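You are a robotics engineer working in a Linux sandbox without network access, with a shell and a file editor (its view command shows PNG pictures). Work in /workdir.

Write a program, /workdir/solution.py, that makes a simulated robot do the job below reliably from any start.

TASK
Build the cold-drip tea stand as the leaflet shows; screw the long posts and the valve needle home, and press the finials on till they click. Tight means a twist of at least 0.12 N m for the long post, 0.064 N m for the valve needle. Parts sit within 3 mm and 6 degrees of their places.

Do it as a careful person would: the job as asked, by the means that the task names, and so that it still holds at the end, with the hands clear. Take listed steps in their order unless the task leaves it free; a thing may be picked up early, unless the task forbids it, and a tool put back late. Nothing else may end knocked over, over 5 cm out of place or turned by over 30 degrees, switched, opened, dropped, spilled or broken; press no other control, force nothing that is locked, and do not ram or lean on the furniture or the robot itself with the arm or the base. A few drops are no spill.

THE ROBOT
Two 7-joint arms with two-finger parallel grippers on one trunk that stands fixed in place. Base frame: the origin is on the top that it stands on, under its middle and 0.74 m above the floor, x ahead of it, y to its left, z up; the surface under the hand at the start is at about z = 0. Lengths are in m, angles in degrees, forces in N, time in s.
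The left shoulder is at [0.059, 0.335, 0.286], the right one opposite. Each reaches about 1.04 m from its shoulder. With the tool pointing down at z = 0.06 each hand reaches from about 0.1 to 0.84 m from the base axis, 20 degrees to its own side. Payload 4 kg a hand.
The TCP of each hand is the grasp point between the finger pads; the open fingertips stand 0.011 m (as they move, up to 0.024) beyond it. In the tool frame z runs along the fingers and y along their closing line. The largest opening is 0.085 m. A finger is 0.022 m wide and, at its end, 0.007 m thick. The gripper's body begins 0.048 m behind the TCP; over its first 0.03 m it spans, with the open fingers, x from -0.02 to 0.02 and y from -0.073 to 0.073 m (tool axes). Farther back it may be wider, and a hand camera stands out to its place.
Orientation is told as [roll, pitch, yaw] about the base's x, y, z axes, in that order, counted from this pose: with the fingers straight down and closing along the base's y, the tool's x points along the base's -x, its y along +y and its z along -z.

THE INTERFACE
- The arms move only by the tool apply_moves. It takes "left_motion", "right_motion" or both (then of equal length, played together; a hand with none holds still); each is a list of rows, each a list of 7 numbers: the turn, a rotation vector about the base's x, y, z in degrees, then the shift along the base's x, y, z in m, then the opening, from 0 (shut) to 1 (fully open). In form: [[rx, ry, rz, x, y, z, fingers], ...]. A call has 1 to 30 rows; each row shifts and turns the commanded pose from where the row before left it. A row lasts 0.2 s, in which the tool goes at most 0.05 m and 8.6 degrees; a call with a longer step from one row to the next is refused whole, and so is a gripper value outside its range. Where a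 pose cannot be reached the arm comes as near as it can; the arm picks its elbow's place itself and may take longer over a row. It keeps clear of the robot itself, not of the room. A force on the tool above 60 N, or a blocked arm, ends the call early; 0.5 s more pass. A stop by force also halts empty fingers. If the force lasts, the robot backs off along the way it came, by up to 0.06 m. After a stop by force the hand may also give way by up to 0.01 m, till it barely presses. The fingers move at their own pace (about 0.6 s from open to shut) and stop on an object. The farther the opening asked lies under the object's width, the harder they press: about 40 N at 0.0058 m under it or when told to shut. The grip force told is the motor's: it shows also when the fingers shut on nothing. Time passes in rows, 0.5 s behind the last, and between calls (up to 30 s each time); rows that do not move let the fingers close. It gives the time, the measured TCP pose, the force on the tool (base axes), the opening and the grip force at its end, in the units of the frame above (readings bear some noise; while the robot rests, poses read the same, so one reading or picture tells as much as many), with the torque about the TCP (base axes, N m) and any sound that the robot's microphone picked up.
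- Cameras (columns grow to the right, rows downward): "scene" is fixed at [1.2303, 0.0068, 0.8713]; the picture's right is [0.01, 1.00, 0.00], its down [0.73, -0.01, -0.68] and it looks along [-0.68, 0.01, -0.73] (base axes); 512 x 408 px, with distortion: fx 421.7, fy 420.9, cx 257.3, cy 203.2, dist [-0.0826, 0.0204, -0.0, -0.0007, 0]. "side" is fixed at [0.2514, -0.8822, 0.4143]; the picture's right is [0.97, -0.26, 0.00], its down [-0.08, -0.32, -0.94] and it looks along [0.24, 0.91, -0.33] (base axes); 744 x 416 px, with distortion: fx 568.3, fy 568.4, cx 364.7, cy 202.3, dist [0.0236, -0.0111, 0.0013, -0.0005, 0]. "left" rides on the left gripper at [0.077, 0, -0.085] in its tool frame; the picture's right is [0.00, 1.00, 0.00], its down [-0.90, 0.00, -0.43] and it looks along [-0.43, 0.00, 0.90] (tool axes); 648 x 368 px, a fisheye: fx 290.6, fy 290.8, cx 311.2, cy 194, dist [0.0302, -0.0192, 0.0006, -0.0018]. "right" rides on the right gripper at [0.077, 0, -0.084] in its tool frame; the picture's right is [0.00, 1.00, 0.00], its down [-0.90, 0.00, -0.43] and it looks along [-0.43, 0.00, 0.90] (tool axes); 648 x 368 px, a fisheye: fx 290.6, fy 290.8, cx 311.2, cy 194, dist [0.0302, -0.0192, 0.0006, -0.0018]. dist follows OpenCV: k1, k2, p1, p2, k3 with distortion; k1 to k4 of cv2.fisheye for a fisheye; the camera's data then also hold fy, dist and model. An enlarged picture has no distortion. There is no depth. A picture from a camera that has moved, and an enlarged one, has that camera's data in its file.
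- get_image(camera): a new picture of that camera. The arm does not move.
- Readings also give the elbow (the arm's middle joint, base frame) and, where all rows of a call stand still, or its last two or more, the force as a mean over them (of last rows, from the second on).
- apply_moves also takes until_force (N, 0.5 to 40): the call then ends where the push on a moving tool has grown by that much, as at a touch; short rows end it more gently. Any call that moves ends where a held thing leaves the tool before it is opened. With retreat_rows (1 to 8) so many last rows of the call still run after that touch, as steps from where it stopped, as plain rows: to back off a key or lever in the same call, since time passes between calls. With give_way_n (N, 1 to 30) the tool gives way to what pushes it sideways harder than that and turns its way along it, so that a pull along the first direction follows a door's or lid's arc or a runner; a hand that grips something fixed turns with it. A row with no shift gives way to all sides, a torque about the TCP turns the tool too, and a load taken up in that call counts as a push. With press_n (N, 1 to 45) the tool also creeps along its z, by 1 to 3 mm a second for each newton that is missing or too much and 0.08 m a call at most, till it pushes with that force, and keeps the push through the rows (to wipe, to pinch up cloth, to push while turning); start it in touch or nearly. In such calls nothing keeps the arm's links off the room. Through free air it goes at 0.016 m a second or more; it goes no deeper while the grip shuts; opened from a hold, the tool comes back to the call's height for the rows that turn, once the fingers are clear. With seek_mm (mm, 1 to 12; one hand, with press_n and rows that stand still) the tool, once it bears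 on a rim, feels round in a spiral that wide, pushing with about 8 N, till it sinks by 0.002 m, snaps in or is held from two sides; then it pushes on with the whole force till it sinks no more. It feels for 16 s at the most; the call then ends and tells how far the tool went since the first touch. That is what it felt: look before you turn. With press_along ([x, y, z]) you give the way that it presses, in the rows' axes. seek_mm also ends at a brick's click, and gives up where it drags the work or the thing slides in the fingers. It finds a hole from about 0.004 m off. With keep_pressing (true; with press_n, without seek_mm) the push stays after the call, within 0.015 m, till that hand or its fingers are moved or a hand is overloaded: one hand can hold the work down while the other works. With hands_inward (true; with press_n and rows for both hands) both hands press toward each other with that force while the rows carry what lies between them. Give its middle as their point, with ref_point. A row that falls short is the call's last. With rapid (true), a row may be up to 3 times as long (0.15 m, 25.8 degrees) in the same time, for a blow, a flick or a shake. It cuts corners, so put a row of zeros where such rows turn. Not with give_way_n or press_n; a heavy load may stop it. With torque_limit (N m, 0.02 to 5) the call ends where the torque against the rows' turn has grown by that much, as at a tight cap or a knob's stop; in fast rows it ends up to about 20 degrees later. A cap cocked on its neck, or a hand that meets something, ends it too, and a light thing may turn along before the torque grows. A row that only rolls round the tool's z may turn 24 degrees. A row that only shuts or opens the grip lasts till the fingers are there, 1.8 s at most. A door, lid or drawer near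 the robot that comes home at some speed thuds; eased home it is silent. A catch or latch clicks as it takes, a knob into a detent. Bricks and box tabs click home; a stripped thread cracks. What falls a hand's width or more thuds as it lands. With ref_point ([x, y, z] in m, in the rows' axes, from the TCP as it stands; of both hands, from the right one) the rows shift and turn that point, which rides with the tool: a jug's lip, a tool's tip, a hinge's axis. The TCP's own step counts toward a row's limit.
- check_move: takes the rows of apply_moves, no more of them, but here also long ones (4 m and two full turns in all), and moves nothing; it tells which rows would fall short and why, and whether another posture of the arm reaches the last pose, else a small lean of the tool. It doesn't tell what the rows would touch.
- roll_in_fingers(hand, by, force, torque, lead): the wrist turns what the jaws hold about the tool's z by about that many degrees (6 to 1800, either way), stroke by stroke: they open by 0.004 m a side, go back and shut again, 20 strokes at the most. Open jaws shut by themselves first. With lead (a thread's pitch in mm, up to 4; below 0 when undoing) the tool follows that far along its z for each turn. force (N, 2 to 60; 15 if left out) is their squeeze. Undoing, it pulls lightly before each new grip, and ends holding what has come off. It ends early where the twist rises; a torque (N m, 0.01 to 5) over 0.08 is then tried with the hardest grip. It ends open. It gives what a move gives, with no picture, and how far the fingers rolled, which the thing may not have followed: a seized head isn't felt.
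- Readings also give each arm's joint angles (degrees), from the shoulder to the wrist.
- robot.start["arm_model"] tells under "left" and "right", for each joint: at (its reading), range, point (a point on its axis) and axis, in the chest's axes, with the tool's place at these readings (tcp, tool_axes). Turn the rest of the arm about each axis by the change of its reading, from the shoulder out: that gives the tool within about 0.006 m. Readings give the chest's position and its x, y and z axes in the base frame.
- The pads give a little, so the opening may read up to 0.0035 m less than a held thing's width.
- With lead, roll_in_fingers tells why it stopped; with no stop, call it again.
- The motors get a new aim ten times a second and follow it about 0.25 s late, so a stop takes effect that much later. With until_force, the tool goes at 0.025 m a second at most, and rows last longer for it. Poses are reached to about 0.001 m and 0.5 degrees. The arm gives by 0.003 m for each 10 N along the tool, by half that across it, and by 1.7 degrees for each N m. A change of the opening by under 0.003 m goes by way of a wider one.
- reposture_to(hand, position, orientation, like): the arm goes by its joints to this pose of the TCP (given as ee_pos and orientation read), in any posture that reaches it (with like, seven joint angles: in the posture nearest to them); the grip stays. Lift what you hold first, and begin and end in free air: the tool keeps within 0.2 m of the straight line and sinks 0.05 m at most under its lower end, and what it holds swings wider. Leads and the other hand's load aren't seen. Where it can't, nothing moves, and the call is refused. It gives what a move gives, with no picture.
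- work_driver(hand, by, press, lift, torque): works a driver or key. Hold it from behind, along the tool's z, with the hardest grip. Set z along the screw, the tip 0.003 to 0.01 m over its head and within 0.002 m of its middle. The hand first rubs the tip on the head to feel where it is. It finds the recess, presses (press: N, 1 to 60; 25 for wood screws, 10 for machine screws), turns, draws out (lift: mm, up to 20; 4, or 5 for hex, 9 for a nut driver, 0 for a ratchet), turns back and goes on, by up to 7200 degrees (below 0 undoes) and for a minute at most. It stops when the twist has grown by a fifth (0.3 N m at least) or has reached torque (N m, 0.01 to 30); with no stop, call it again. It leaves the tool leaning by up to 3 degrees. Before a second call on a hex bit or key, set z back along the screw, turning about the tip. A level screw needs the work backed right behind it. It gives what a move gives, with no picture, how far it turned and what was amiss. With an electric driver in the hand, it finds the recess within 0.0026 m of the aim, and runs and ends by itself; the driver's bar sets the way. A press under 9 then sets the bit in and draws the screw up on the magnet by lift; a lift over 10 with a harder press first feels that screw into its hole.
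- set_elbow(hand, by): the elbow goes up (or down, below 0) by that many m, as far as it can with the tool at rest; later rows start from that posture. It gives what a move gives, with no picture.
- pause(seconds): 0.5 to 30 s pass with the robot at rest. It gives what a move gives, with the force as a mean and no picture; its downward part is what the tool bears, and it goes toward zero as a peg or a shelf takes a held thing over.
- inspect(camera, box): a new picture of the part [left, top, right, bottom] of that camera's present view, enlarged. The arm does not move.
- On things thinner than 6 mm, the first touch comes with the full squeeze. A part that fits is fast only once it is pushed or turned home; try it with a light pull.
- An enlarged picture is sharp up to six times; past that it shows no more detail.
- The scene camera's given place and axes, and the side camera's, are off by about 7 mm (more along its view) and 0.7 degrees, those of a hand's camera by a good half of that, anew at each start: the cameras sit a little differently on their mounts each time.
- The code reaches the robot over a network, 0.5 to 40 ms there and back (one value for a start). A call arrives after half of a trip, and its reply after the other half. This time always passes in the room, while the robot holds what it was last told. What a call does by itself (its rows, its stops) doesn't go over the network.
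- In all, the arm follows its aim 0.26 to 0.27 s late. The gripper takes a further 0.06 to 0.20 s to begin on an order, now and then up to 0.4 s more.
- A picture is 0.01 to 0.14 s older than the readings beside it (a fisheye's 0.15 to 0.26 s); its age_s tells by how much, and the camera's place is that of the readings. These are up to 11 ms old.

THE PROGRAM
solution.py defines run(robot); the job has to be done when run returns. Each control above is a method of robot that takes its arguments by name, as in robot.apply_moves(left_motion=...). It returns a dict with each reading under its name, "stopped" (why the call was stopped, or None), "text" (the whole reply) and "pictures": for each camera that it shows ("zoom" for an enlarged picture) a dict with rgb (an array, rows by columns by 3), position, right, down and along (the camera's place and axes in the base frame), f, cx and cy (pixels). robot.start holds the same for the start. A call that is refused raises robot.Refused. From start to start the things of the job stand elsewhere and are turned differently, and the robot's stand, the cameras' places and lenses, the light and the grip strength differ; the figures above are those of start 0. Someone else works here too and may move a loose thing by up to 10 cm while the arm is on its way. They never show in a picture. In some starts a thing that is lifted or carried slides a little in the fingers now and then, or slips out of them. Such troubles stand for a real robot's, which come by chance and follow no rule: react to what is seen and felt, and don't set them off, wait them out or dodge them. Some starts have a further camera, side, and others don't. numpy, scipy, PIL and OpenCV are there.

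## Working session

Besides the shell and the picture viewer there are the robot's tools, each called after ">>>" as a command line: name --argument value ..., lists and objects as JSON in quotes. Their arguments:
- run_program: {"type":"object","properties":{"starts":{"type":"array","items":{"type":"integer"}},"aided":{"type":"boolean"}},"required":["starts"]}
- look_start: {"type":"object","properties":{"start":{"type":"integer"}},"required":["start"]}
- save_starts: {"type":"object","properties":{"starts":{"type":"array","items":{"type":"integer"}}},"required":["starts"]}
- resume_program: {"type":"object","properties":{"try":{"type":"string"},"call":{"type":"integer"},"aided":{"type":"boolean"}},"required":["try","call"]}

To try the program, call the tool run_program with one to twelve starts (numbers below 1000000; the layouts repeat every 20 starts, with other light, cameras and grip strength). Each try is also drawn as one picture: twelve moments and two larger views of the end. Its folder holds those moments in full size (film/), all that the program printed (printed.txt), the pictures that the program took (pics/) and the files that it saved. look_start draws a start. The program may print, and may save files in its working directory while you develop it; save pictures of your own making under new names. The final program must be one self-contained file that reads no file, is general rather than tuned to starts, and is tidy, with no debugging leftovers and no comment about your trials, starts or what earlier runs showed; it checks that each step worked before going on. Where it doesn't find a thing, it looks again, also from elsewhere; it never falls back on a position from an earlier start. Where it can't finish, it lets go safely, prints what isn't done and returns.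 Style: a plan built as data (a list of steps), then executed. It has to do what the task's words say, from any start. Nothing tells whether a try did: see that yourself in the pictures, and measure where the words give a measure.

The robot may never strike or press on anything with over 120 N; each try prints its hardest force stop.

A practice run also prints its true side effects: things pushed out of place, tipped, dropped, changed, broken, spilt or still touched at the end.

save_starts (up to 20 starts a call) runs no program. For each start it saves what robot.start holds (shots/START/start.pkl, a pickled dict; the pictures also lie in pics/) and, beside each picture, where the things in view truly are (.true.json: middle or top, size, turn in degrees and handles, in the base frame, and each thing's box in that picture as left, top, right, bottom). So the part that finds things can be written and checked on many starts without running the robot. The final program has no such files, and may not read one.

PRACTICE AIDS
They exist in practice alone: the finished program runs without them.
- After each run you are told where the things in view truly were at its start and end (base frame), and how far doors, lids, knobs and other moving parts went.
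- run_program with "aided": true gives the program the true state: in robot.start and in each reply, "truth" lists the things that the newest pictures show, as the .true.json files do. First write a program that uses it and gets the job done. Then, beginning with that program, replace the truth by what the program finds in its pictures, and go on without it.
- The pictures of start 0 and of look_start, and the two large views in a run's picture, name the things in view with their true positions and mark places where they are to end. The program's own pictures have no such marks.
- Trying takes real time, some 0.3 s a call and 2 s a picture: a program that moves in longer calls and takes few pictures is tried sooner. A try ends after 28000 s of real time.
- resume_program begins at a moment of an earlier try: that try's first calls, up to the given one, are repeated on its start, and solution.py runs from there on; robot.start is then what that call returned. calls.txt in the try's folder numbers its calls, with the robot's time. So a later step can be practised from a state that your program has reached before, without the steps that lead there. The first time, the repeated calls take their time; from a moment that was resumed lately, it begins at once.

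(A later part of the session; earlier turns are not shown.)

>>> run_program --starts '[100,101,102,103,106,107,108,111,115,119]' --aided true

```text
start 100: the program ran to its end; ended at 1402 s after 926 calls; force stops 0; side effects: none; picture: runs/017_start100/film.png
truly, at the start (base frame, m): stand plinth middle [0.484, 0.053, 0.024], turned 45.0 degrees; cork coaster middle [0.803, 0.095, 0.016], turned 104.0 degrees; white beaker middle [0.549, -0.103, 0.042], turned 164.0 degrees; stand shelf middle [0.371, -0.18, 0.025], turned 45.0 degrees; short post middle [0.173, -0.102, 0.054], turned 109.0 degrees; stand shelf middle [0.433, -0.243, 0.025], turned 45.0 degrees; short post middle [0.419, 0.131, 0.054], turned 158.0 degrees; green dripper middle [0.555, 0.209, 0.035], turned 45.0 degrees; leaf strainer middle [0.795, 0.308, 0.023], turned 106.0 degrees; red spreader middle [0.673, 0.055, 0.022], turned -132.0 degrees; water tank middle [0.658, 0.209, 0.048], turned -144.0 degrees; tank lid middle [0.724, 0.386, 0.008], turned 56.0 degrees; long post middle [0.202, -0.131, 0.07], turned 45.0 degrees; brass finial middle [0.132, -0.158, 0.01], turned 173.0 degrees; long post middle [0.251, -0.081, 0.07], turned 45.0 degrees; brass finial middle [0.256, -0.181, 0.02], turned -144.0 degrees
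truly, at the end (base frame, m): stand plinth middle [0.48, 0.052, 0.024], turned 42.0 degrees; cork coaster middle [0.364, -0.054, 0.039], turned 45.0 degrees; white beaker middle [0.549, -0.103, 0.042], turned 164.0 degrees; stand shelf middle [0.371, -0.181, 0.025], turned 45.0 degrees; short post middle [0.173, -0.102, 0.054], turned 109.0 degrees; stand shelf middle [0.434, -0.243, 0.025], turned 45.0 degrees; short post middle [0.42, 0.131, 0.054], turned 158.0 degrees; green dripper middle [0.555, 0.208, 0.035], turned 45.0 degrees; leaf strainer middle [0.795, 0.308, 0.023], turned 106.0 degrees; red spreader middle [0.673, 0.055, 0.022], turned -132.0 degrees; water tank middle [0.658, 0.209, 0.048], turned -144.0 degrees; tank lid middle [0.724, 0.386, 0.008], turned 56.0 degrees; long post middle [0.425, 0.002, 0.086], turned 42.0 degrees; brass finial middle [0.132, -0.158, 0.01], turned 173.0 degrees; long post middle [0.536, 0.103, 0.086], turned 47.0 degrees; brass finial middle [0.256, -0.181, 0.02], turned -144.0 degrees
[299] coaster: it is not to be seen
[432] coaster: it is not to be seen
[565] coaster: it is not to be seen
[698] coaster: it is not to be seen
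[822] coaster: it is not to be seen
  views = (self.view(arm, target, radius, reach, azimuth + spin) for reach, spin in stations)
             ~~~~~~~~~^^^^^^^^^^^^^^^^^^^^^^^^^^^^^^^^^^^^^^^^^^^^
  File "solution.py", line 1433, in view
    if self.move(arm, tool):
       ~~~~~~~~~^^^^^^^^^^^
  File "solution.py", line 1410, in move
    arm.travel(route[0])
    ~~~~~~~~~~^^^^^^^^^^
  File "solution.py", line 1135, in travel
    stopped = self.follow([*path, path[-1]], **options)
  File "solution.py", line 1116, in follow
    reply = self.call("apply_moves", **self.motion(piece), **options)
  File "solution.py", line 1070, in call
    reply = getattr(self.robot, control)(**arguments)
  File "solution.py", line 2178, in call
    if STATE["clock"] > float(CFG.get("CLOCK", 1e9)): raise RuntimeError("out of time")
                                                      ^^^^^^^^^^^^^^^^^^^^^^^^^^^^^^^^^
RuntimeError: out of time

clock 1402 calls 926 cpu 339 mem 225

start 101: the program ran to its end; ended at 1192 s after 643 calls; force stops 0; side effects: none; picture: runs/017_start101/film.png
truly, at the start (base frame, m): stand plinth middle [0.484, 0.053, 0.024], turned 45.0 degrees; cork coaster middle [0.634, -0.042, 0.016], turned 113.0 degrees; white beaker middle [0.583, -0.11, 0.042], turned -121.0 degrees; stand shelf middle [0.371, -0.18, 0.025], turned 45.0 degrees; short post middle [0.124, -0.12, 0.044], turned 170.0 degrees; stand shelf middle [0.433, -0.243, 0.025], turned 45.0 degrees; short post middle [0.379, 0.172, 0.03], turned -136.0 degrees; green dripper middle [0.719, 0.09, 0.035], turned 171.0 degrees; leaf strainer middle [0.585, 0.37, 0.023], turned 146.0 degrees; red spreader middle [0.674, 0.291, 0.022], turned 86.0 degrees; water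 tank middle [0.794, 0.166, 0.048], turned 114.0 degrees; tank lid middle [0.821, 0.288, 0.008], turned -52.0 degrees; long post middle [0.202, -0.131, 0.07], turned 45.0 degrees; brass finial middle [0.272, -0.334, 0.011], turned 137.0 degrees; long post middle [0.251, -0.081, 0.07], turned 45.0 degrees; brass finial middle [0.552, -0.182, 0.02], turned -115.0 degrees
truly, at the end (base frame, m): stand plinth middle [0.482, 0.052, 0.024], turned 47.0 degrees; cork coaster middle [0.482, 0.051, 0.032], turned 101.0 degrees; white beaker middle [0.482, 0.051, 0.07], turned 176.0 degrees; stand shelf middle [0.482, 0.051, 0.131], turned 47.0 degrees; short post middle [0.534, 0.107, 0.18], turned 153.0 degrees; stand shelf middle [0.481, 0.052, 0.211], turned 47.0 degrees; short post middle [0.431, -0.003, 0.18], turned -51.0 degrees; green dripper middle [0.481, 0.051, 0.137], turned 163.0 degrees; leaf strainer middle [0.481, 0.053, 0.149], turned 149.0 degrees; red spreader middle [0.481, 0.053, 0.177], turned 81.0 degrees; water tank middle [0.482, 0.051, 0.245], turned 119.0 degrees; tank lid middle [0.482, 0.051, 0.284], turned -65.0 degrees; long post middle [0.431, -0.003, 0.086], turned 51.0 degrees; brass finial middle [0.431, -0.003, 0.226], turned -166.0 degrees; long post middle [0.534, 0.107, 0.086], turned 59.0 degrees; brass finial middle [0.534, 0.107, 0.226], turned -123.0 degrees
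[500] finial: there is no way to its place
[640] The stand is built.
clock 1192 calls 643 cpu 140 mem 168

start 102: the program ran to its end; ended at 701 s after 361 calls; force stops 0; side effects: drip knob1 is still touched; picture: runs/017_start102/film.png
truly, at the start (base frame, m): stand plinth middle [0.514, 0.103, 0.024], turned 134.0 degrees; cork coaster middle [0.825, 0.085, 0.016], turned -123.0 degrees; white beaker middle [0.698, 0.063, 0.042], turned -129.0 degrees; stand shelf middle [0.385, -0.174, 0.025], turned 45.0 degrees; short post middle [0.287, -0.184, 0.054], turned 27.0 degrees; stand shelf middle [0.447, -0.236, 0.025], turned 45.0 degrees; short post middle [0.387, 0.018, 0.054], turned -171.0 degrees; green dripper middle [0.6, 0.281, 0.035], turned -64.0 degrees; leaf strainer middle [0.648, 0.41, 0.023], turned 107.0 degrees; red spreader middle [0.778, 0.342, 0.012], turned -73.0 degrees; water tank middle [0.523, -0.091, 0.048], turned -63.0 degrees; tank lid middle [0.699, -0.054, 0.017], turned -121.0 degrees; long post middle [0.215, -0.125, 0.07], turned 45.0 degrees; brass finial middle [0.325, 0.029, 0.02], turned 36.0 degrees; long post middle [0.264, -0.076, 0.07], turned 45.0 degrees; brass finial middle [0.585, -0.046, 0.02], turned -80.0 degrees
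truly, at the end (base frame, m): stand plinth middle [0.516, 0.1, 0.024], turned 135.0 degrees; cork coaster middle [0.515, 0.099, 0.032], turned 106.0 degrees; white beaker middle [0.516, 0.1, 0.07], turned -93.0 degrees; stand shelf middle [0.516, 0.099, 0.131], turned 135.0 degrees; short post middle [0.569, 0.046, 0.18], turned 32.0 degrees; stand shelf middle [0.516, 0.1, 0.211], turned -45.0 degrees; short post middle [0.463, 0.153, 0.18], turned -172.0 degrees; green dripper middle [0.517, 0.099, 0.137], turned -65.0 degrees; leaf strainer middle [0.517, 0.099, 0.149], turned 109.0 degrees; red spreader middle [0.517, 0.099, 0.177], turned -84.0 degrees; water tank middle [0.523, -0.092, 0.048], turned -63.0 degrees; tank lid middle [0.699, -0.055, 0.018], turned -121.0 degrees; long post middle [0.569, 0.047, 0.086], turned 48.0 degrees; brass finial middle [0.423, 0.142, 0.249], turned 37.0 degrees; long post middle [0.463, 0.153, 0.086], turned 62.0 degrees; brass finial middle [0.585, -0.046, 0.02], turned -80.0 degrees
[361] finial: there is no way to its place
[361] finial: there is no way to its place
[361] finial: there is no place to set it down
[361] finial: there is no place to set it down
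[361] finial: there is no place to set it down
[361] finial: there is no place to set it down
[361] finial: there is no place to set it down
[361] Not done: finial, finial, tank, needle, lid
[361] left hand: there is no place to set it down
 occurred:

Traceback (most recent call last):
  File "solution.py", line 2278, in run
    try: _run(Logged(robot))
         ~~~~^^^^^^^^^^^^^^^
  File "solution.py", line 2133, in run
    builder.finish()
    ~~~~~~~~~~~~~~^^
  File "solution.py", line 2198, in g
    try: r = f(*a, **kw)
             ~^^^^^^^^^^
  File "solution.py", line 1898, in finish
    print(f"{arm.hand} hand: {trouble}")
    ~~~~~^^^^^^^^^^^^^^^^^^^^^^^^^^^^^^^
  File "solution.py", line 2276, in <lambda>
    print = lambda *a, **kw: builtins.print(*a, **kw) if "file" in kw else say(*a)
                                                                           ~~~^^^^
  File "solution.py", line 2147, in say
    if STATE["said"] > int(CFG.get("TROUBLES", 99)): raise RuntimeError("enough trouble")
                                                     ^^^^^^^^^^^^^^^^^^^^^^^^^^^^^^^^^^^^
RuntimeError: enough trouble

clock 702 calls 361 cpu 95 mem 175

start 103: the program ran to its end; ended at 422 s after 247 calls; force stops 0; side effects: none; picture: runs/017_start103/film.png
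truly, at the start (base frame, m): stand plinth middle [0.403, 0.027, 0.024], turned 36.0 degrees; cork coaster middle [0.742, 0.151, 0.016], turned 135.0 degrees; white beaker middle [0.48, -0.08, 0.042], turned -165.0 degrees; stand shelf middle [0.371, -0.18, 0.025], turned 45.0 degrees; short post middle [0.158, -0.076, 0.044], turned 111.0 degrees; stand shelf middle [0.433, -0.243, 0.025], turned 45.0 degrees; short post middle [0.626, -0.139, 0.044], turned 169.0 degrees; green dripper middle [0.815, 0.281, 0.029], turned -152.0 degrees; leaf strainer middle [0.577, 0.358, 0.023], turned 9.0 degrees; red spreader middle [0.687, 0.262, 0.022], turned 30.0 degrees; water tank middle [0.82, 0.105, 0.048], turned -162.0 degrees; tank lid middle [0.769, 0.354, 0.008], turned 24.0 degrees; long post middle [0.202, -0.131, 0.07], turned 45.0 degrees; brass finial middle [0.272, -0.17, 0.02], turned 81.0 degrees; long post middle [0.251, -0.081, 0.07], turned 45.0 degrees; brass finial middle [0.511, -0.011, 0.02], turned 59.0 degrees
truly, at the end (base frame, m): stand plinth middle [0.411, 0.035, 0.024], turned 46.0 degrees; cork coaster middle [0.742, 0.151, 0.016], turned 135.0 degrees; white beaker middle [0.48, -0.08, 0.042], turned -165.0 degrees; stand shelf middle [0.371, -0.181, 0.025], turned 45.0 degrees; short post middle [0.158, -0.076, 0.044], turned 111.0 degrees; stand shelf middle [0.433, -0.242, 0.025], turned 45.0 degrees; short post middle [0.626, -0.139, 0.044], turned 169.0 degrees; green dripper middle [0.815, 0.281, 0.029], turned -152.0 degrees; leaf strainer middle [0.577, 0.358, 0.023], turned 9.0 degrees; red spreader middle [0.687, 0.262, 0.022], turned 30.0 degrees; water tank middle [0.82, 0.105, 0.048], turned -162.0 degrees; tank lid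 middle [0.769, 0.354, 0.008], turned 24.0 degrees; long post middle [0.421, -0.07, 0.031], turned -152.0 degrees; brass finial middle [0.272, -0.17, 0.02], turned 81.0 degrees; long post middle [0.464, 0.088, 0.086], turned 64.0 degrees; brass finial middle [0.511, -0.011, 0.02], turned 59.0 degrees
[114] long post: it slipped out of the fingers
[169] long post: it does not go in
[187] long post: the fingers did not close on it
[200] long post: no hand gets hold of it from above
[213] long post: no hand gets hold of it from above
[226] long post: no hand gets hold of it from above
[233] long post: no hand gets hold of it from above
[247] long post: no hand gets hold of it from above
[247] Not done: long post, coaster, beaker, shelf, dripper, strainer, spreader, short post, short post, shelf, finial, finial, tank, needle, lid
Traceback (most recent call last):
  File "solution.py", line 2278, in run
    try: _run(Logged(robot))
         ~~~~^^^^^^^^^^^^^^^
  File "solution.py", line 2129, in run
    print("Not done:", ", ".join(each.part for each in PLAN[number:]))
    ~~~~~^^^^^^^^^^^^^^^^^^^^^^^^^^^^^^^^^^^^^^^^^^^^^^^^^^^^^^^^^^^^^
  File "solution.py", line 2276, in <lambda>
    print = lambda *a, **kw: builtins.print(*a, **kw) if "file" in kw else say(*a)
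                                                                           ~~~^^^^
  File "solution.py", line 2147, in say
    if STATE["said"] > int(CFG.get("TROUBLES", 99)): raise RuntimeError("enough trouble")
                                                     ^^^^^^^^^^^^^^^^^^^^^^^^^^^^^^^^^^^^
RuntimeError: enough trouble

clock 422 calls 247 cpu 45 mem 169

start 106: the program ran to its end; ended at 1396 s after 794 calls; force stops 0; side effects: none; picture: runs/017_start106/film.png
truly, at the start (base frame, m): stand plinth middle [0.513, 0.166, 0.024], turned -143.0 degrees; cork coaster middle [0.721, 0.158, 0.016], turned -134.0 degrees; white beaker middle [0.516, -0.105, 0.042], turned -110.0 degrees; stand shelf middle [0.371, -0.18, 0.025], turned 45.0 degrees; short post middle [0.247, -0.311, 0.011], turned -46.0 degrees; stand shelf middle [0.433, -0.243, 0.025], turned 45.0 degrees; short post middle [0.105, -0.072, 0.011], turned -136.0 degrees; green dripper middle [0.626, 0.405, 0.025], turned 94.0 degrees; leaf strainer middle [0.68, 0.053, 0.033], turned 169.0 degrees; red spreader middle [0.573, 0.343, 0.012], turned -121.0 degrees; water tank middle [0.892, 0.266, 0.027], turned 131.0 degrees; tank lid middle [0.737, -0.011, 0.017], turned -34.0 degrees; long post middle [0.202, -0.131, 0.07], turned 45.0 degrees; brass finial middle [0.328, -0.064, 0.02], turned 30.0 degrees; long post middle [0.251, -0.081, 0.07], turned 45.0 degrees; brass finial middle [0.397, -0.072, 0.02], turned 119.0 degrees
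truly, at the end (base frame, m): stand plinth middle [0.514, 0.162, 0.024], turned -142.0 degrees; cork coaster middle [0.515, 0.163, 0.032], turned -172.0 degrees; white beaker middle [0.514, 0.162, 0.07], turned -169.0 degrees; stand shelf middle [0.514, 0.161, 0.131], turned 38.0 degrees; short post middle [0.455, 0.116, 0.18], turned 161.0 degrees; stand shelf middle [0.514, 0.161, 0.211], turned 38.0 degrees; short post middle [0.573, 0.208, 0.18], turned 174.0 degrees; green dripper middle [0.515, 0.161, 0.137], turned 85.0 degrees; leaf strainer middle [0.516, 0.161, 0.149], turned 168.0 degrees; red spreader middle [0.517, 0.161, 0.177], turned -123.0 degrees; water tank middle [0.515, 0.161, 0.245], turned 69.0 degrees; tank lid middle [0.516, 0.161, 0.284], turned 4.0 degrees; long post middle [0.455, 0.116, 0.086], turned 47.0 degrees; brass finial middle [0.455, 0.116, 0.226], turned 37.0 degrees; long post middle [0.573, 0.209, 0.086], turned 55.0 degrees; brass finial middle [0.573, 0.208, 0.226], turned 116.0 degrees
[286] beaker: it slipped out of the fingers
[598] finial: the fingers met something
[792] The stand is built.
clock 1396 calls 794 cpu 130 mem 208

start 107: the program ran to its end; ended at 102 s after 55 calls; force stops 0; side effects: drip base is still touched; picture: runs/017_start107/film.png
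truly, at the start (base frame, m): stand plinth middle [0.702, 0.019, 0.024], turned 41.0 degrees; cork coaster middle [0.585, -0.161, 0.016], turned 134.0 degrees; white beaker middle [0.42, 0.086, 0.042], turned -15.0 degrees; stand shelf middle [0.371, -0.18, 0.025], turned 45.0 degrees; short post middle [0.583, 0.068, 0.054], turned 100.0 degrees; stand shelf middle [0.433, -0.243, 0.025], turned 45.0 degrees; short post middle [0.375, -0.045, 0.054], turned 117.0 degrees; green dripper middle [0.624, 0.402, 0.025], turned -161.0 degrees; leaf strainer middle [0.75, 0.365, 0.023], turned -108.0 degrees; red spreader middle [0.592, 0.237, 0.022], turned 20.0 degrees; water tank middle [0.669, 0.197, 0.048], turned 126.0 degrees; tank lid middle [0.831, 0.258, 0.014], turned -161.0 degrees; long post middle [0.202, -0.131, 0.07], turned 45.0 degrees; brass finial middle [0.121, -0.173, 0.01], turned -88.0 degrees; long post middle [0.251, -0.081, 0.07], turned 45.0 degrees; brass finial middle [0.109, -0.109, 0.01], turned 34.0 degrees
truly, at the end (base frame, m): stand plinth middle [0.686, 0.03, 0.029], turned 41.0 degrees; cork coaster middle [0.585, -0.161, 0.016], turned 134.0 degrees; white beaker middle [0.42, 0.086, 0.042], turned -15.0 degrees; stand shelf middle [0.371, -0.18, 0.025], turned 45.0 degrees; short post middle [0.583, 0.068, 0.054], turned 100.0 degrees; stand shelf middle [0.433, -0.243, 0.025], turned 45.0 degrees; short post middle [0.375, -0.045, 0.054], turned 117.0 degrees; green dripper middle [0.624, 0.402, 0.025], turned -161.0 degrees; leaf strainer middle [0.75, 0.365, 0.023], turned -108.0 degrees; red spreader middle [0.592, 0.237, 0.022], turned 20.0 degrees; water tank middle [0.669, 0.197, 0.048], turned 126.0 degrees; tank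 lid middle [0.831, 0.258, 0.014], turned -161.0 degrees; long post middle [0.202, -0.131, 0.07], turned 45.0 degrees; brass finial middle [0.121, -0.173, 0.01], turned -88.0 degrees; long post middle [0.251, -0.081, 0.07], turned 45.0 degrees; brass finial middle [0.109, -0.109, 0.01], turned 34.0 degrees
[55] plinth: the left arm did not get through (stopped in row 8 (left hand): the arm was blocked; the commanded pose is now the measured one)
[55] plinth: there is no place to set it down
[55] plinth: there is no place to set it down
[55] plinth: there is no place to set it down
[55] plinth: there is no place to set it down
[55] plinth: there is no place to set it down
[55] plinth: there is no place to set it down
[55] Not done: plinth, long post, long post, coaster, beaker, shelf, dripper, strainer, spreader, short post, short post, shelf, finial, finial, tank, needle, lid
[55] left hand: there is no place to set it down
 occurred:

Traceback (most recent call last):
  File "solution.py", line 2278, in run
    try: _run(Logged(robot))
         ~~~~^^^^^^^^^^^^^^^
  File "solution.py", line 2133, in run
    builder.finish()
    ~~~~~~~~~~~~~~^^
  File "solution.py", line 2198, in g
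    try: r = f(*a, **kw)
             ~^^^^^^^^^^
  File "solution.py", line 1898, in finish
    print(f"{arm.hand} hand: {trouble}")
    ~~~~~^^^^^^^^^^^^^^^^^^^^^^^^^^^^^^^
  File "solution.py", line 2276, in <lambda>
    print = lambda *a, **kw: builtins.print(*a, **kw) if "file" in kw else say(*a)
                                                                           ~~~^^^^
  File "solution.py", line 2147, in say
    if STATE["said"] > int(CFG.get("TROUBLES", 99)): raise RuntimeError("enough trouble")
                                                     ^^^^^^^^^^^^^^^^^^^^^^^^^^^^^^^^^^^^
RuntimeError: enough trouble

clock 102 calls 55 cpu 128 mem 171

start 108: the program ran to its end; ended at 914 s after 481 calls; force stops 0; side effects: none; picture: runs/017_start108/film.png
truly, at the start (base frame, m): stand plinth middle [0.489, 0.104, 0.024], turned -95.0 degrees; cork coaster middle [0.636, 0.087, 0.016], turned -12.0 degrees; white beaker middle [0.649, 0.005, 0.042], turned 109.0 degrees; stand shelf middle [0.54, -0.165, 0.025], turned 90.0 degrees; short post middle [0.345, -0.191, 0.054], turned 161.0 degrees; stand shelf middle [0.628, -0.165, 0.025], turned 90.0 degrees; short post middle [0.46, -0.048, 0.054], turned -53.0 degrees; green dripper middle [0.391, 0.278, 0.035], turned 4.0 degrees; leaf strainer middle [0.466, 0.437, 0.033], turned 72.0 degrees; red spreader middle [0.309, 0.353, 0.012], turned -9.0 degrees; water tank middle [0.515, 0.276, 0.048], turned 86.0 degrees; tank lid middle [0.654, 0.239, 0.018], turned 116.0 degrees; long post middle [0.385, -0.25, 0.07], turned 90.0 degrees; brass finial middle [0.367, 0.048, 0.02], turned 152.0 degrees; long post middle [0.385, -0.18, 0.07], turned 90.0 degrees; brass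 finial middle [0.321, -0.276, 0.014], turned 71.0 degrees
truly, at the end (base frame, m): stand plinth middle [0.495, 0.098, 0.024], turned -99.0 degrees; cork coaster middle [0.496, 0.098, 0.032], turned 36.0 degrees; white beaker middle [0.495, 0.098, 0.07], turned 102.0 degrees; stand shelf middle [0.495, 0.097, 0.131], turned 81.0 degrees; short post middle [0.506, 0.172, 0.18], turned 162.0 degrees; stand shelf middle [0.494, 0.097, 0.211], turned -99.0 degrees; short post middle [0.483, 0.023, 0.18], turned -65.0 degrees; green dripper middle [0.494, 0.098, 0.137], turned 0.0 degrees; leaf strainer middle [0.495, 0.098, 0.149], turned 69.0 degrees; red spreader middle [0.494, 0.098, 0.177], turned -11.0 degrees; water tank middle [0.494, 0.097, 0.245], turned 75.0 degrees; tank lid middle [0.494, 0.097, 0.284], turned 118.0 degrees; long post middle [0.483, 0.024, 0.086], turned 104.0 degrees; brass finial middle [0.483, 0.023, 0.226], turned 149.0 degrees; long post middle [0.506, 0.172, 0.086], turned 101.0 degrees; brass finial middle [0.506, 0.172, 0.226], turned -160.0 degrees
[478] The stand is built.
clock 914 calls 481 cpu 57 mem 164

start 111: the program ran to its end; ended at 1401 s after 904 calls; force stops 0; side effects: none; picture: runs/017_start111/film.png
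truly, at the start (base frame, m): stand plinth middle [0.484, 0.053, 0.024], turned 45.0 degrees; cork coaster middle [0.598, 0.008, 0.016], turned -142.0 degrees; white beaker middle [0.736, -0.029, 0.038], turned -148.0 degrees; stand shelf middle [0.371, -0.18, 0.025], turned 45.0 degrees; short post middle [0.392, -0.065, 0.054], turned 7.0 degrees; stand shelf middle [0.433, -0.243, 0.025], turned 45.0 degrees; short post middle [0.533, -0.069, 0.054], turned -78.0 degrees; green dripper middle [0.555, 0.209, 0.035], turned 45.0 degrees; leaf strainer middle [0.684, 0.339, 0.033], turned -7.0 degrees; red spreader middle [0.815, 0.057, 0.017], turned 73.0 degrees; water tank middle [0.668, 0.068, 0.048], turned 59.0 degrees; tank lid middle [0.858, 0.139, 0.018], turned -99.0 degrees; long post middle [0.202, -0.131, 0.07], turned 45.0 degrees; brass finial middle [0.125, -0.079, 0.01], turned 132.0 degrees; long post middle [0.251, -0.081, 0.07], turned 45.0 degrees; brass finial middle [0.307, -0.168, 0.02], turned -138.0 degrees
truly, at the end (base frame, m): stand plinth middle [0.485, 0.053, 0.024], turned 45.0 degrees; cork coaster middle [0.485, 0.053, 0.032], turned -135.0 degrees; white beaker middle [0.736, -0.029, 0.039], turned -148.0 degrees; stand shelf middle [0.371, -0.18, 0.025], turned 45.0 degrees; short post middle [0.392, -0.065, 0.054], turned 7.0 degrees; stand shelf middle [0.434, -0.243, 0.025], turned 45.0 degrees; short post middle [0.533, -0.069, 0.054], turned -77.0 degrees; green dripper middle [0.555, 0.208, 0.035], turned 45.0 degrees; leaf strainer middle [0.685, 0.339, 0.033], turned -7.0 degrees; red spreader middle [0.816, 0.057, 0.017], turned 74.0 degrees; water tank middle [0.668, 0.068, 0.048], turned 59.0 degrees; tank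 lid middle [0.858, 0.139, 0.018], turned -99.0 degrees; long post middle [0.432, 0.0, 0.086], turned 174.0 degrees; brass finial middle [0.125, -0.079, 0.01], turned 132.0 degrees; long post middle [0.537, 0.107, 0.086], turned 55.0 degrees; brass finial middle [0.307, -0.168, 0.02], turned -138.0 degrees
[143] long post: it does not go in
[151] long post: it does not go in
[225] coaster: it slipped out of the fingers
[385] coaster: it is not to be seen
[536] coaster: it is not to be seen
[670] coaster: it is not to be seen
[802] coaster: it is not to be seen
                                 ~~~^^^^^^^^^^^^^^^^^^^^^^^^^^^^^^^^^^^^^^^^
  File "solution.py", line 1416, in <genexpr>
    if not arm.is_home() and not any(self.move(arm, goal) for goal in goals):
                                     ~~~~~~~~~^^^^^^^^^^^
  File "solution.py", line 1410, in move
    arm.travel(route[0])
    ~~~~~~~~~~^^^^^^^^^^
  File "solution.py", line 1135, in travel
    stopped = self.follow([*path, path[-1]], **options)
  File "solution.py", line 1116, in follow
    reply = self.call("apply_moves", **self.motion(piece), **options)
  File "solution.py", line 1070, in call
    reply = getattr(self.robot, control)(**arguments)
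  File "solution.py", line 2178, in call
    if STATE["clock"] > float(CFG.get("CLOCK", 1e9)): raise RuntimeError("out of time")
                                                      ^^^^^^^^^^^^^^^^^^^^^^^^^^^^^^^^^
RuntimeError: out of time

clock 1401 calls 904 cpu 190 mem 223

start 115: the program ran to its end; ended at 970 s after 548 calls; force stops 0; side effects: drip knob2 is still touched; picture: runs/017_start115/film.png
truly, at the start (base frame, m): stand plinth middle [0.435, 0.029, 0.024], turned -75.0 degrees; cork coaster middle [0.682, -0.016, 0.014], turned 172.0 degrees; white beaker middle [0.588, -0.047, 0.042], turned -169.0 degrees; stand shelf middle [0.54, -0.215, 0.025], turned 90.0 degrees; short post middle [0.425, -0.299, 0.054], turned -21.0 degrees; stand shelf middle [0.628, -0.215, 0.025], turned 90.0 degrees; short post middle [0.659, 0.078, 0.054], turned -53.0 degrees; green dripper middle [0.348, 0.427, 0.025], turned -124.0 degrees; leaf strainer middle [0.652, 0.166, 0.033], turned 170.0 degrees; red spreader middle [0.302, 0.333, 0.012], turned -164.0 degrees; water tank middle [0.391, 0.2, 0.048], turned -150.0 degrees; tank lid middle [0.383, 0.294, 0.018], turned -53.0 degrees; long post middle [0.385, -0.3, 0.07], turned 90.0 degrees; brass finial middle [0.398, -0.113, 0.02], turned 81.0 degrees; long post middle [0.385, -0.23, 0.07], turned 90.0 degrees; brass finial middle [0.416, -0.372, 0.01], turned 77.0 degrees
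truly, at the end (base frame, m): stand plinth middle [0.438, 0.03, 0.024], turned -75.0 degrees; cork coaster middle [0.438, 0.029, 0.032], turned 118.0 degrees; white beaker middle [0.438, 0.03, 0.07], turned -174.0 degrees; stand shelf middle [0.438, 0.03, 0.131], turned 106.0 degrees; short post middle [0.32, -0.014, 0.033], turned 56.0 degrees; stand shelf middle [0.258, -0.017, 0.079], turned 34.0 degrees; short post middle [0.32, 0.02, 0.04], turned -167.0 degrees; green dripper middle [0.439, 0.031, 0.137], turned -130.0 degrees; leaf strainer middle [0.439, 0.032, 0.149], turned 145.0 degrees; red spreader middle [0.439, 0.032, 0.177], turned 165.0 degrees; water tank middle [0.391, 0.2, 0.048], turned -150.0 degrees; tank lid middle [0.383, 0.294, 0.018], turned -53.0 degrees; long post middle [0.458, -0.042, 0.086], turned 96.0 degrees; brass finial middle [0.287, 0.004, 0.011], turned 48.0 degrees; long post middle [0.418, 0.103, 0.086], turned 95.0 degrees; brass finial middle [0.452, -0.036, 0.177], turned -78.0 degrees
[205] coaster: there is no way to its place
[205] coaster: there is no way to its place
[462] finial: there is no way to its place
[500] finial: it does not click
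[512] finial: the stand was not seen in its place
[524] finial: it does not click
[536] finial: it does not click
[548] finial: it does not click
[548] finial: there is no way to its place
n(Logged(robot))
         ~~~~^^^^^^^^^^^^^^^
  File "solution.py", line 2128, in run
    if not builder.carry_out(step):
           ~~~~~~~~~~~~~~~~~^^^^^^
  File "solution.py", line 2260, in carry_out
    ok = _carry_out(s, step)
  File "solution.py", line 2198, in g
    try: r = f(*a, **kw)
             ~^^^^^^^^^^
  File "solution.py", line 1872, in carry_out
    print(f"{step.part}: {trouble}")
    ~~~~~^^^^^^^^^^^^^^^^^^^^^^^^^^^
  File "solution.py", line 2276, in <lambda>
    print = lambda *a, **kw: builtins.print(*a, **kw) if "file" in kw else say(*a)
                                                                           ~~~^^^^
  File "solution.py", line 2147, in say
    if STATE["said"] > int(CFG.get("TROUBLES", 99)): raise RuntimeError("enough trouble")
                                                     ^^^^^^^^^^^^^^^^^^^^^^^^^^^^^^^^^^^^
RuntimeError: enough trouble

clock 970 calls 548 cpu 112 mem 293

start 119: the program ran to its end; ended at 1311 s after 753 calls; force stops 0; side effects: drip needle on the floor; picture: runs/017_start119/film.png
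truly, at the start (base frame, m): stand plinth middle [0.484, 0.053, 0.024], turned 45.0 degrees; cork coaster middle [0.846, 0.141, 0.016], turned 115.0 degrees; white beaker middle [0.567, -0.14, 0.042], turned 132.0 degrees; stand shelf middle [0.371, -0.18, 0.025], turned 45.0 degrees; short post middle [0.268, -0.129, 0.054], turned 102.0 degrees; stand shelf middle [0.433, -0.243, 0.025], turned 45.0 degrees; short post middle [0.122, -0.062, 0.011], turned 45.0 degrees; green dripper middle [0.647, 0.192, 0.035], turned 68.0 degrees; leaf strainer middle [0.748, 0.388, 0.022], turned -81.0 degrees; red spreader middle [0.447, 0.161, 0.022], turned 53.0 degrees; water tank middle [0.639, 0.015, 0.048], turned 71.0 degrees; tank lid middle [0.839, 0.295, 0.008], turned -44.0 degrees; long post middle [0.202, -0.131, 0.07], turned 45.0 degrees; brass finial middle [0.342, 0.057, 0.02], turned 148.0 degrees; long post middle [0.251, -0.081, 0.07], turned 45.0 degrees; brass finial middle [0.17, -0.215, 0.01], turned -150.0 degrees
truly, at the end (base frame, m): stand plinth middle [0.485, 0.05, 0.024], turned 41.0 degrees; cork coaster middle [0.485, 0.05, 0.032], turned 137.0 degrees; white beaker middle [0.485, 0.049, 0.07], turned 157.0 degrees; stand shelf middle [0.484, 0.049, 0.211], turned 41.0 degrees; short post middle [0.541, 0.099, 0.18], turned 97.0 degrees; stand shelf middle [0.484, 0.05, 0.131], turned 41.0 degrees; short post middle [0.428, 0.0, 0.18], turned -35.0 degrees; green dripper middle [0.485, 0.049, 0.137], turned 70.0 degrees; leaf strainer middle [0.485, 0.049, 0.149], turned -104.0 degrees; red spreader middle [0.486, 0.049, 0.177], turned 56.0 degrees; water tank middle [0.483, 0.049, 0.245], turned 69.0 degrees; tank lid middle [0.839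, 0.295, 0.008], turned -44.0 degrees; long post middle [0.428, 0.0, 0.086], turned 43.0 degrees; brass finial middle [0.541, 0.099, 0.226], turned 151.0 degrees; long post middle [0.541, 0.099, 0.086], turned 101.0 degrees; brass finial middle [0.428, 0.0, 0.226], turned 60.0 degrees
[295] coaster: there is no way to its place
[295] coaster: there is no way to its place
[531] short post: the fingers did not close on it
[718] needle: no hand gets hold of it from above
[725] needle: no hand gets hold of it from above
[732] needle: no hand gets hold of it from above
[739] needle: no hand gets hold of it from above
[746] needle: no hand gets hold of it from above
[753] needle: no hand gets hold of it from above
n(Logged(robot))
         ~~~~^^^^^^^^^^^^^^^
  File "solution.py", line 2128, in run
    if not builder.carry_out(step):
           ~~~~~~~~~~~~~~~~~^^^^^^
  File "solution.py", line 2260, in carry_out
    ok = _carry_out(s, step)
  File "solution.py", line 2198, in g
    try: r = f(*a, **kw)
             ~^^^^^^^^^^
  File "solution.py", line 1872, in carry_out
    print(f"{step.part}: {trouble}")
    ~~~~~^^^^^^^^^^^^^^^^^^^^^^^^^^^
  File "solution.py", line 2276, in <lambda>
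    print = lambda *a, **kw: builtins.print(*a, **kw) if "file" in kw else say(*a)
                                                                           ~~~^^^^
  File "solution.py", line 2147, in say
    if STATE["said"] > int(CFG.get("TROUBLES", 99)): raise RuntimeError("enough trouble")
                                                     ^^^^^^^^^^^^^^^^^^^^^^^^^^^^^^^^^^^^
RuntimeError: enough trouble

clock 1311 calls 753 cpu 188 mem 212
```

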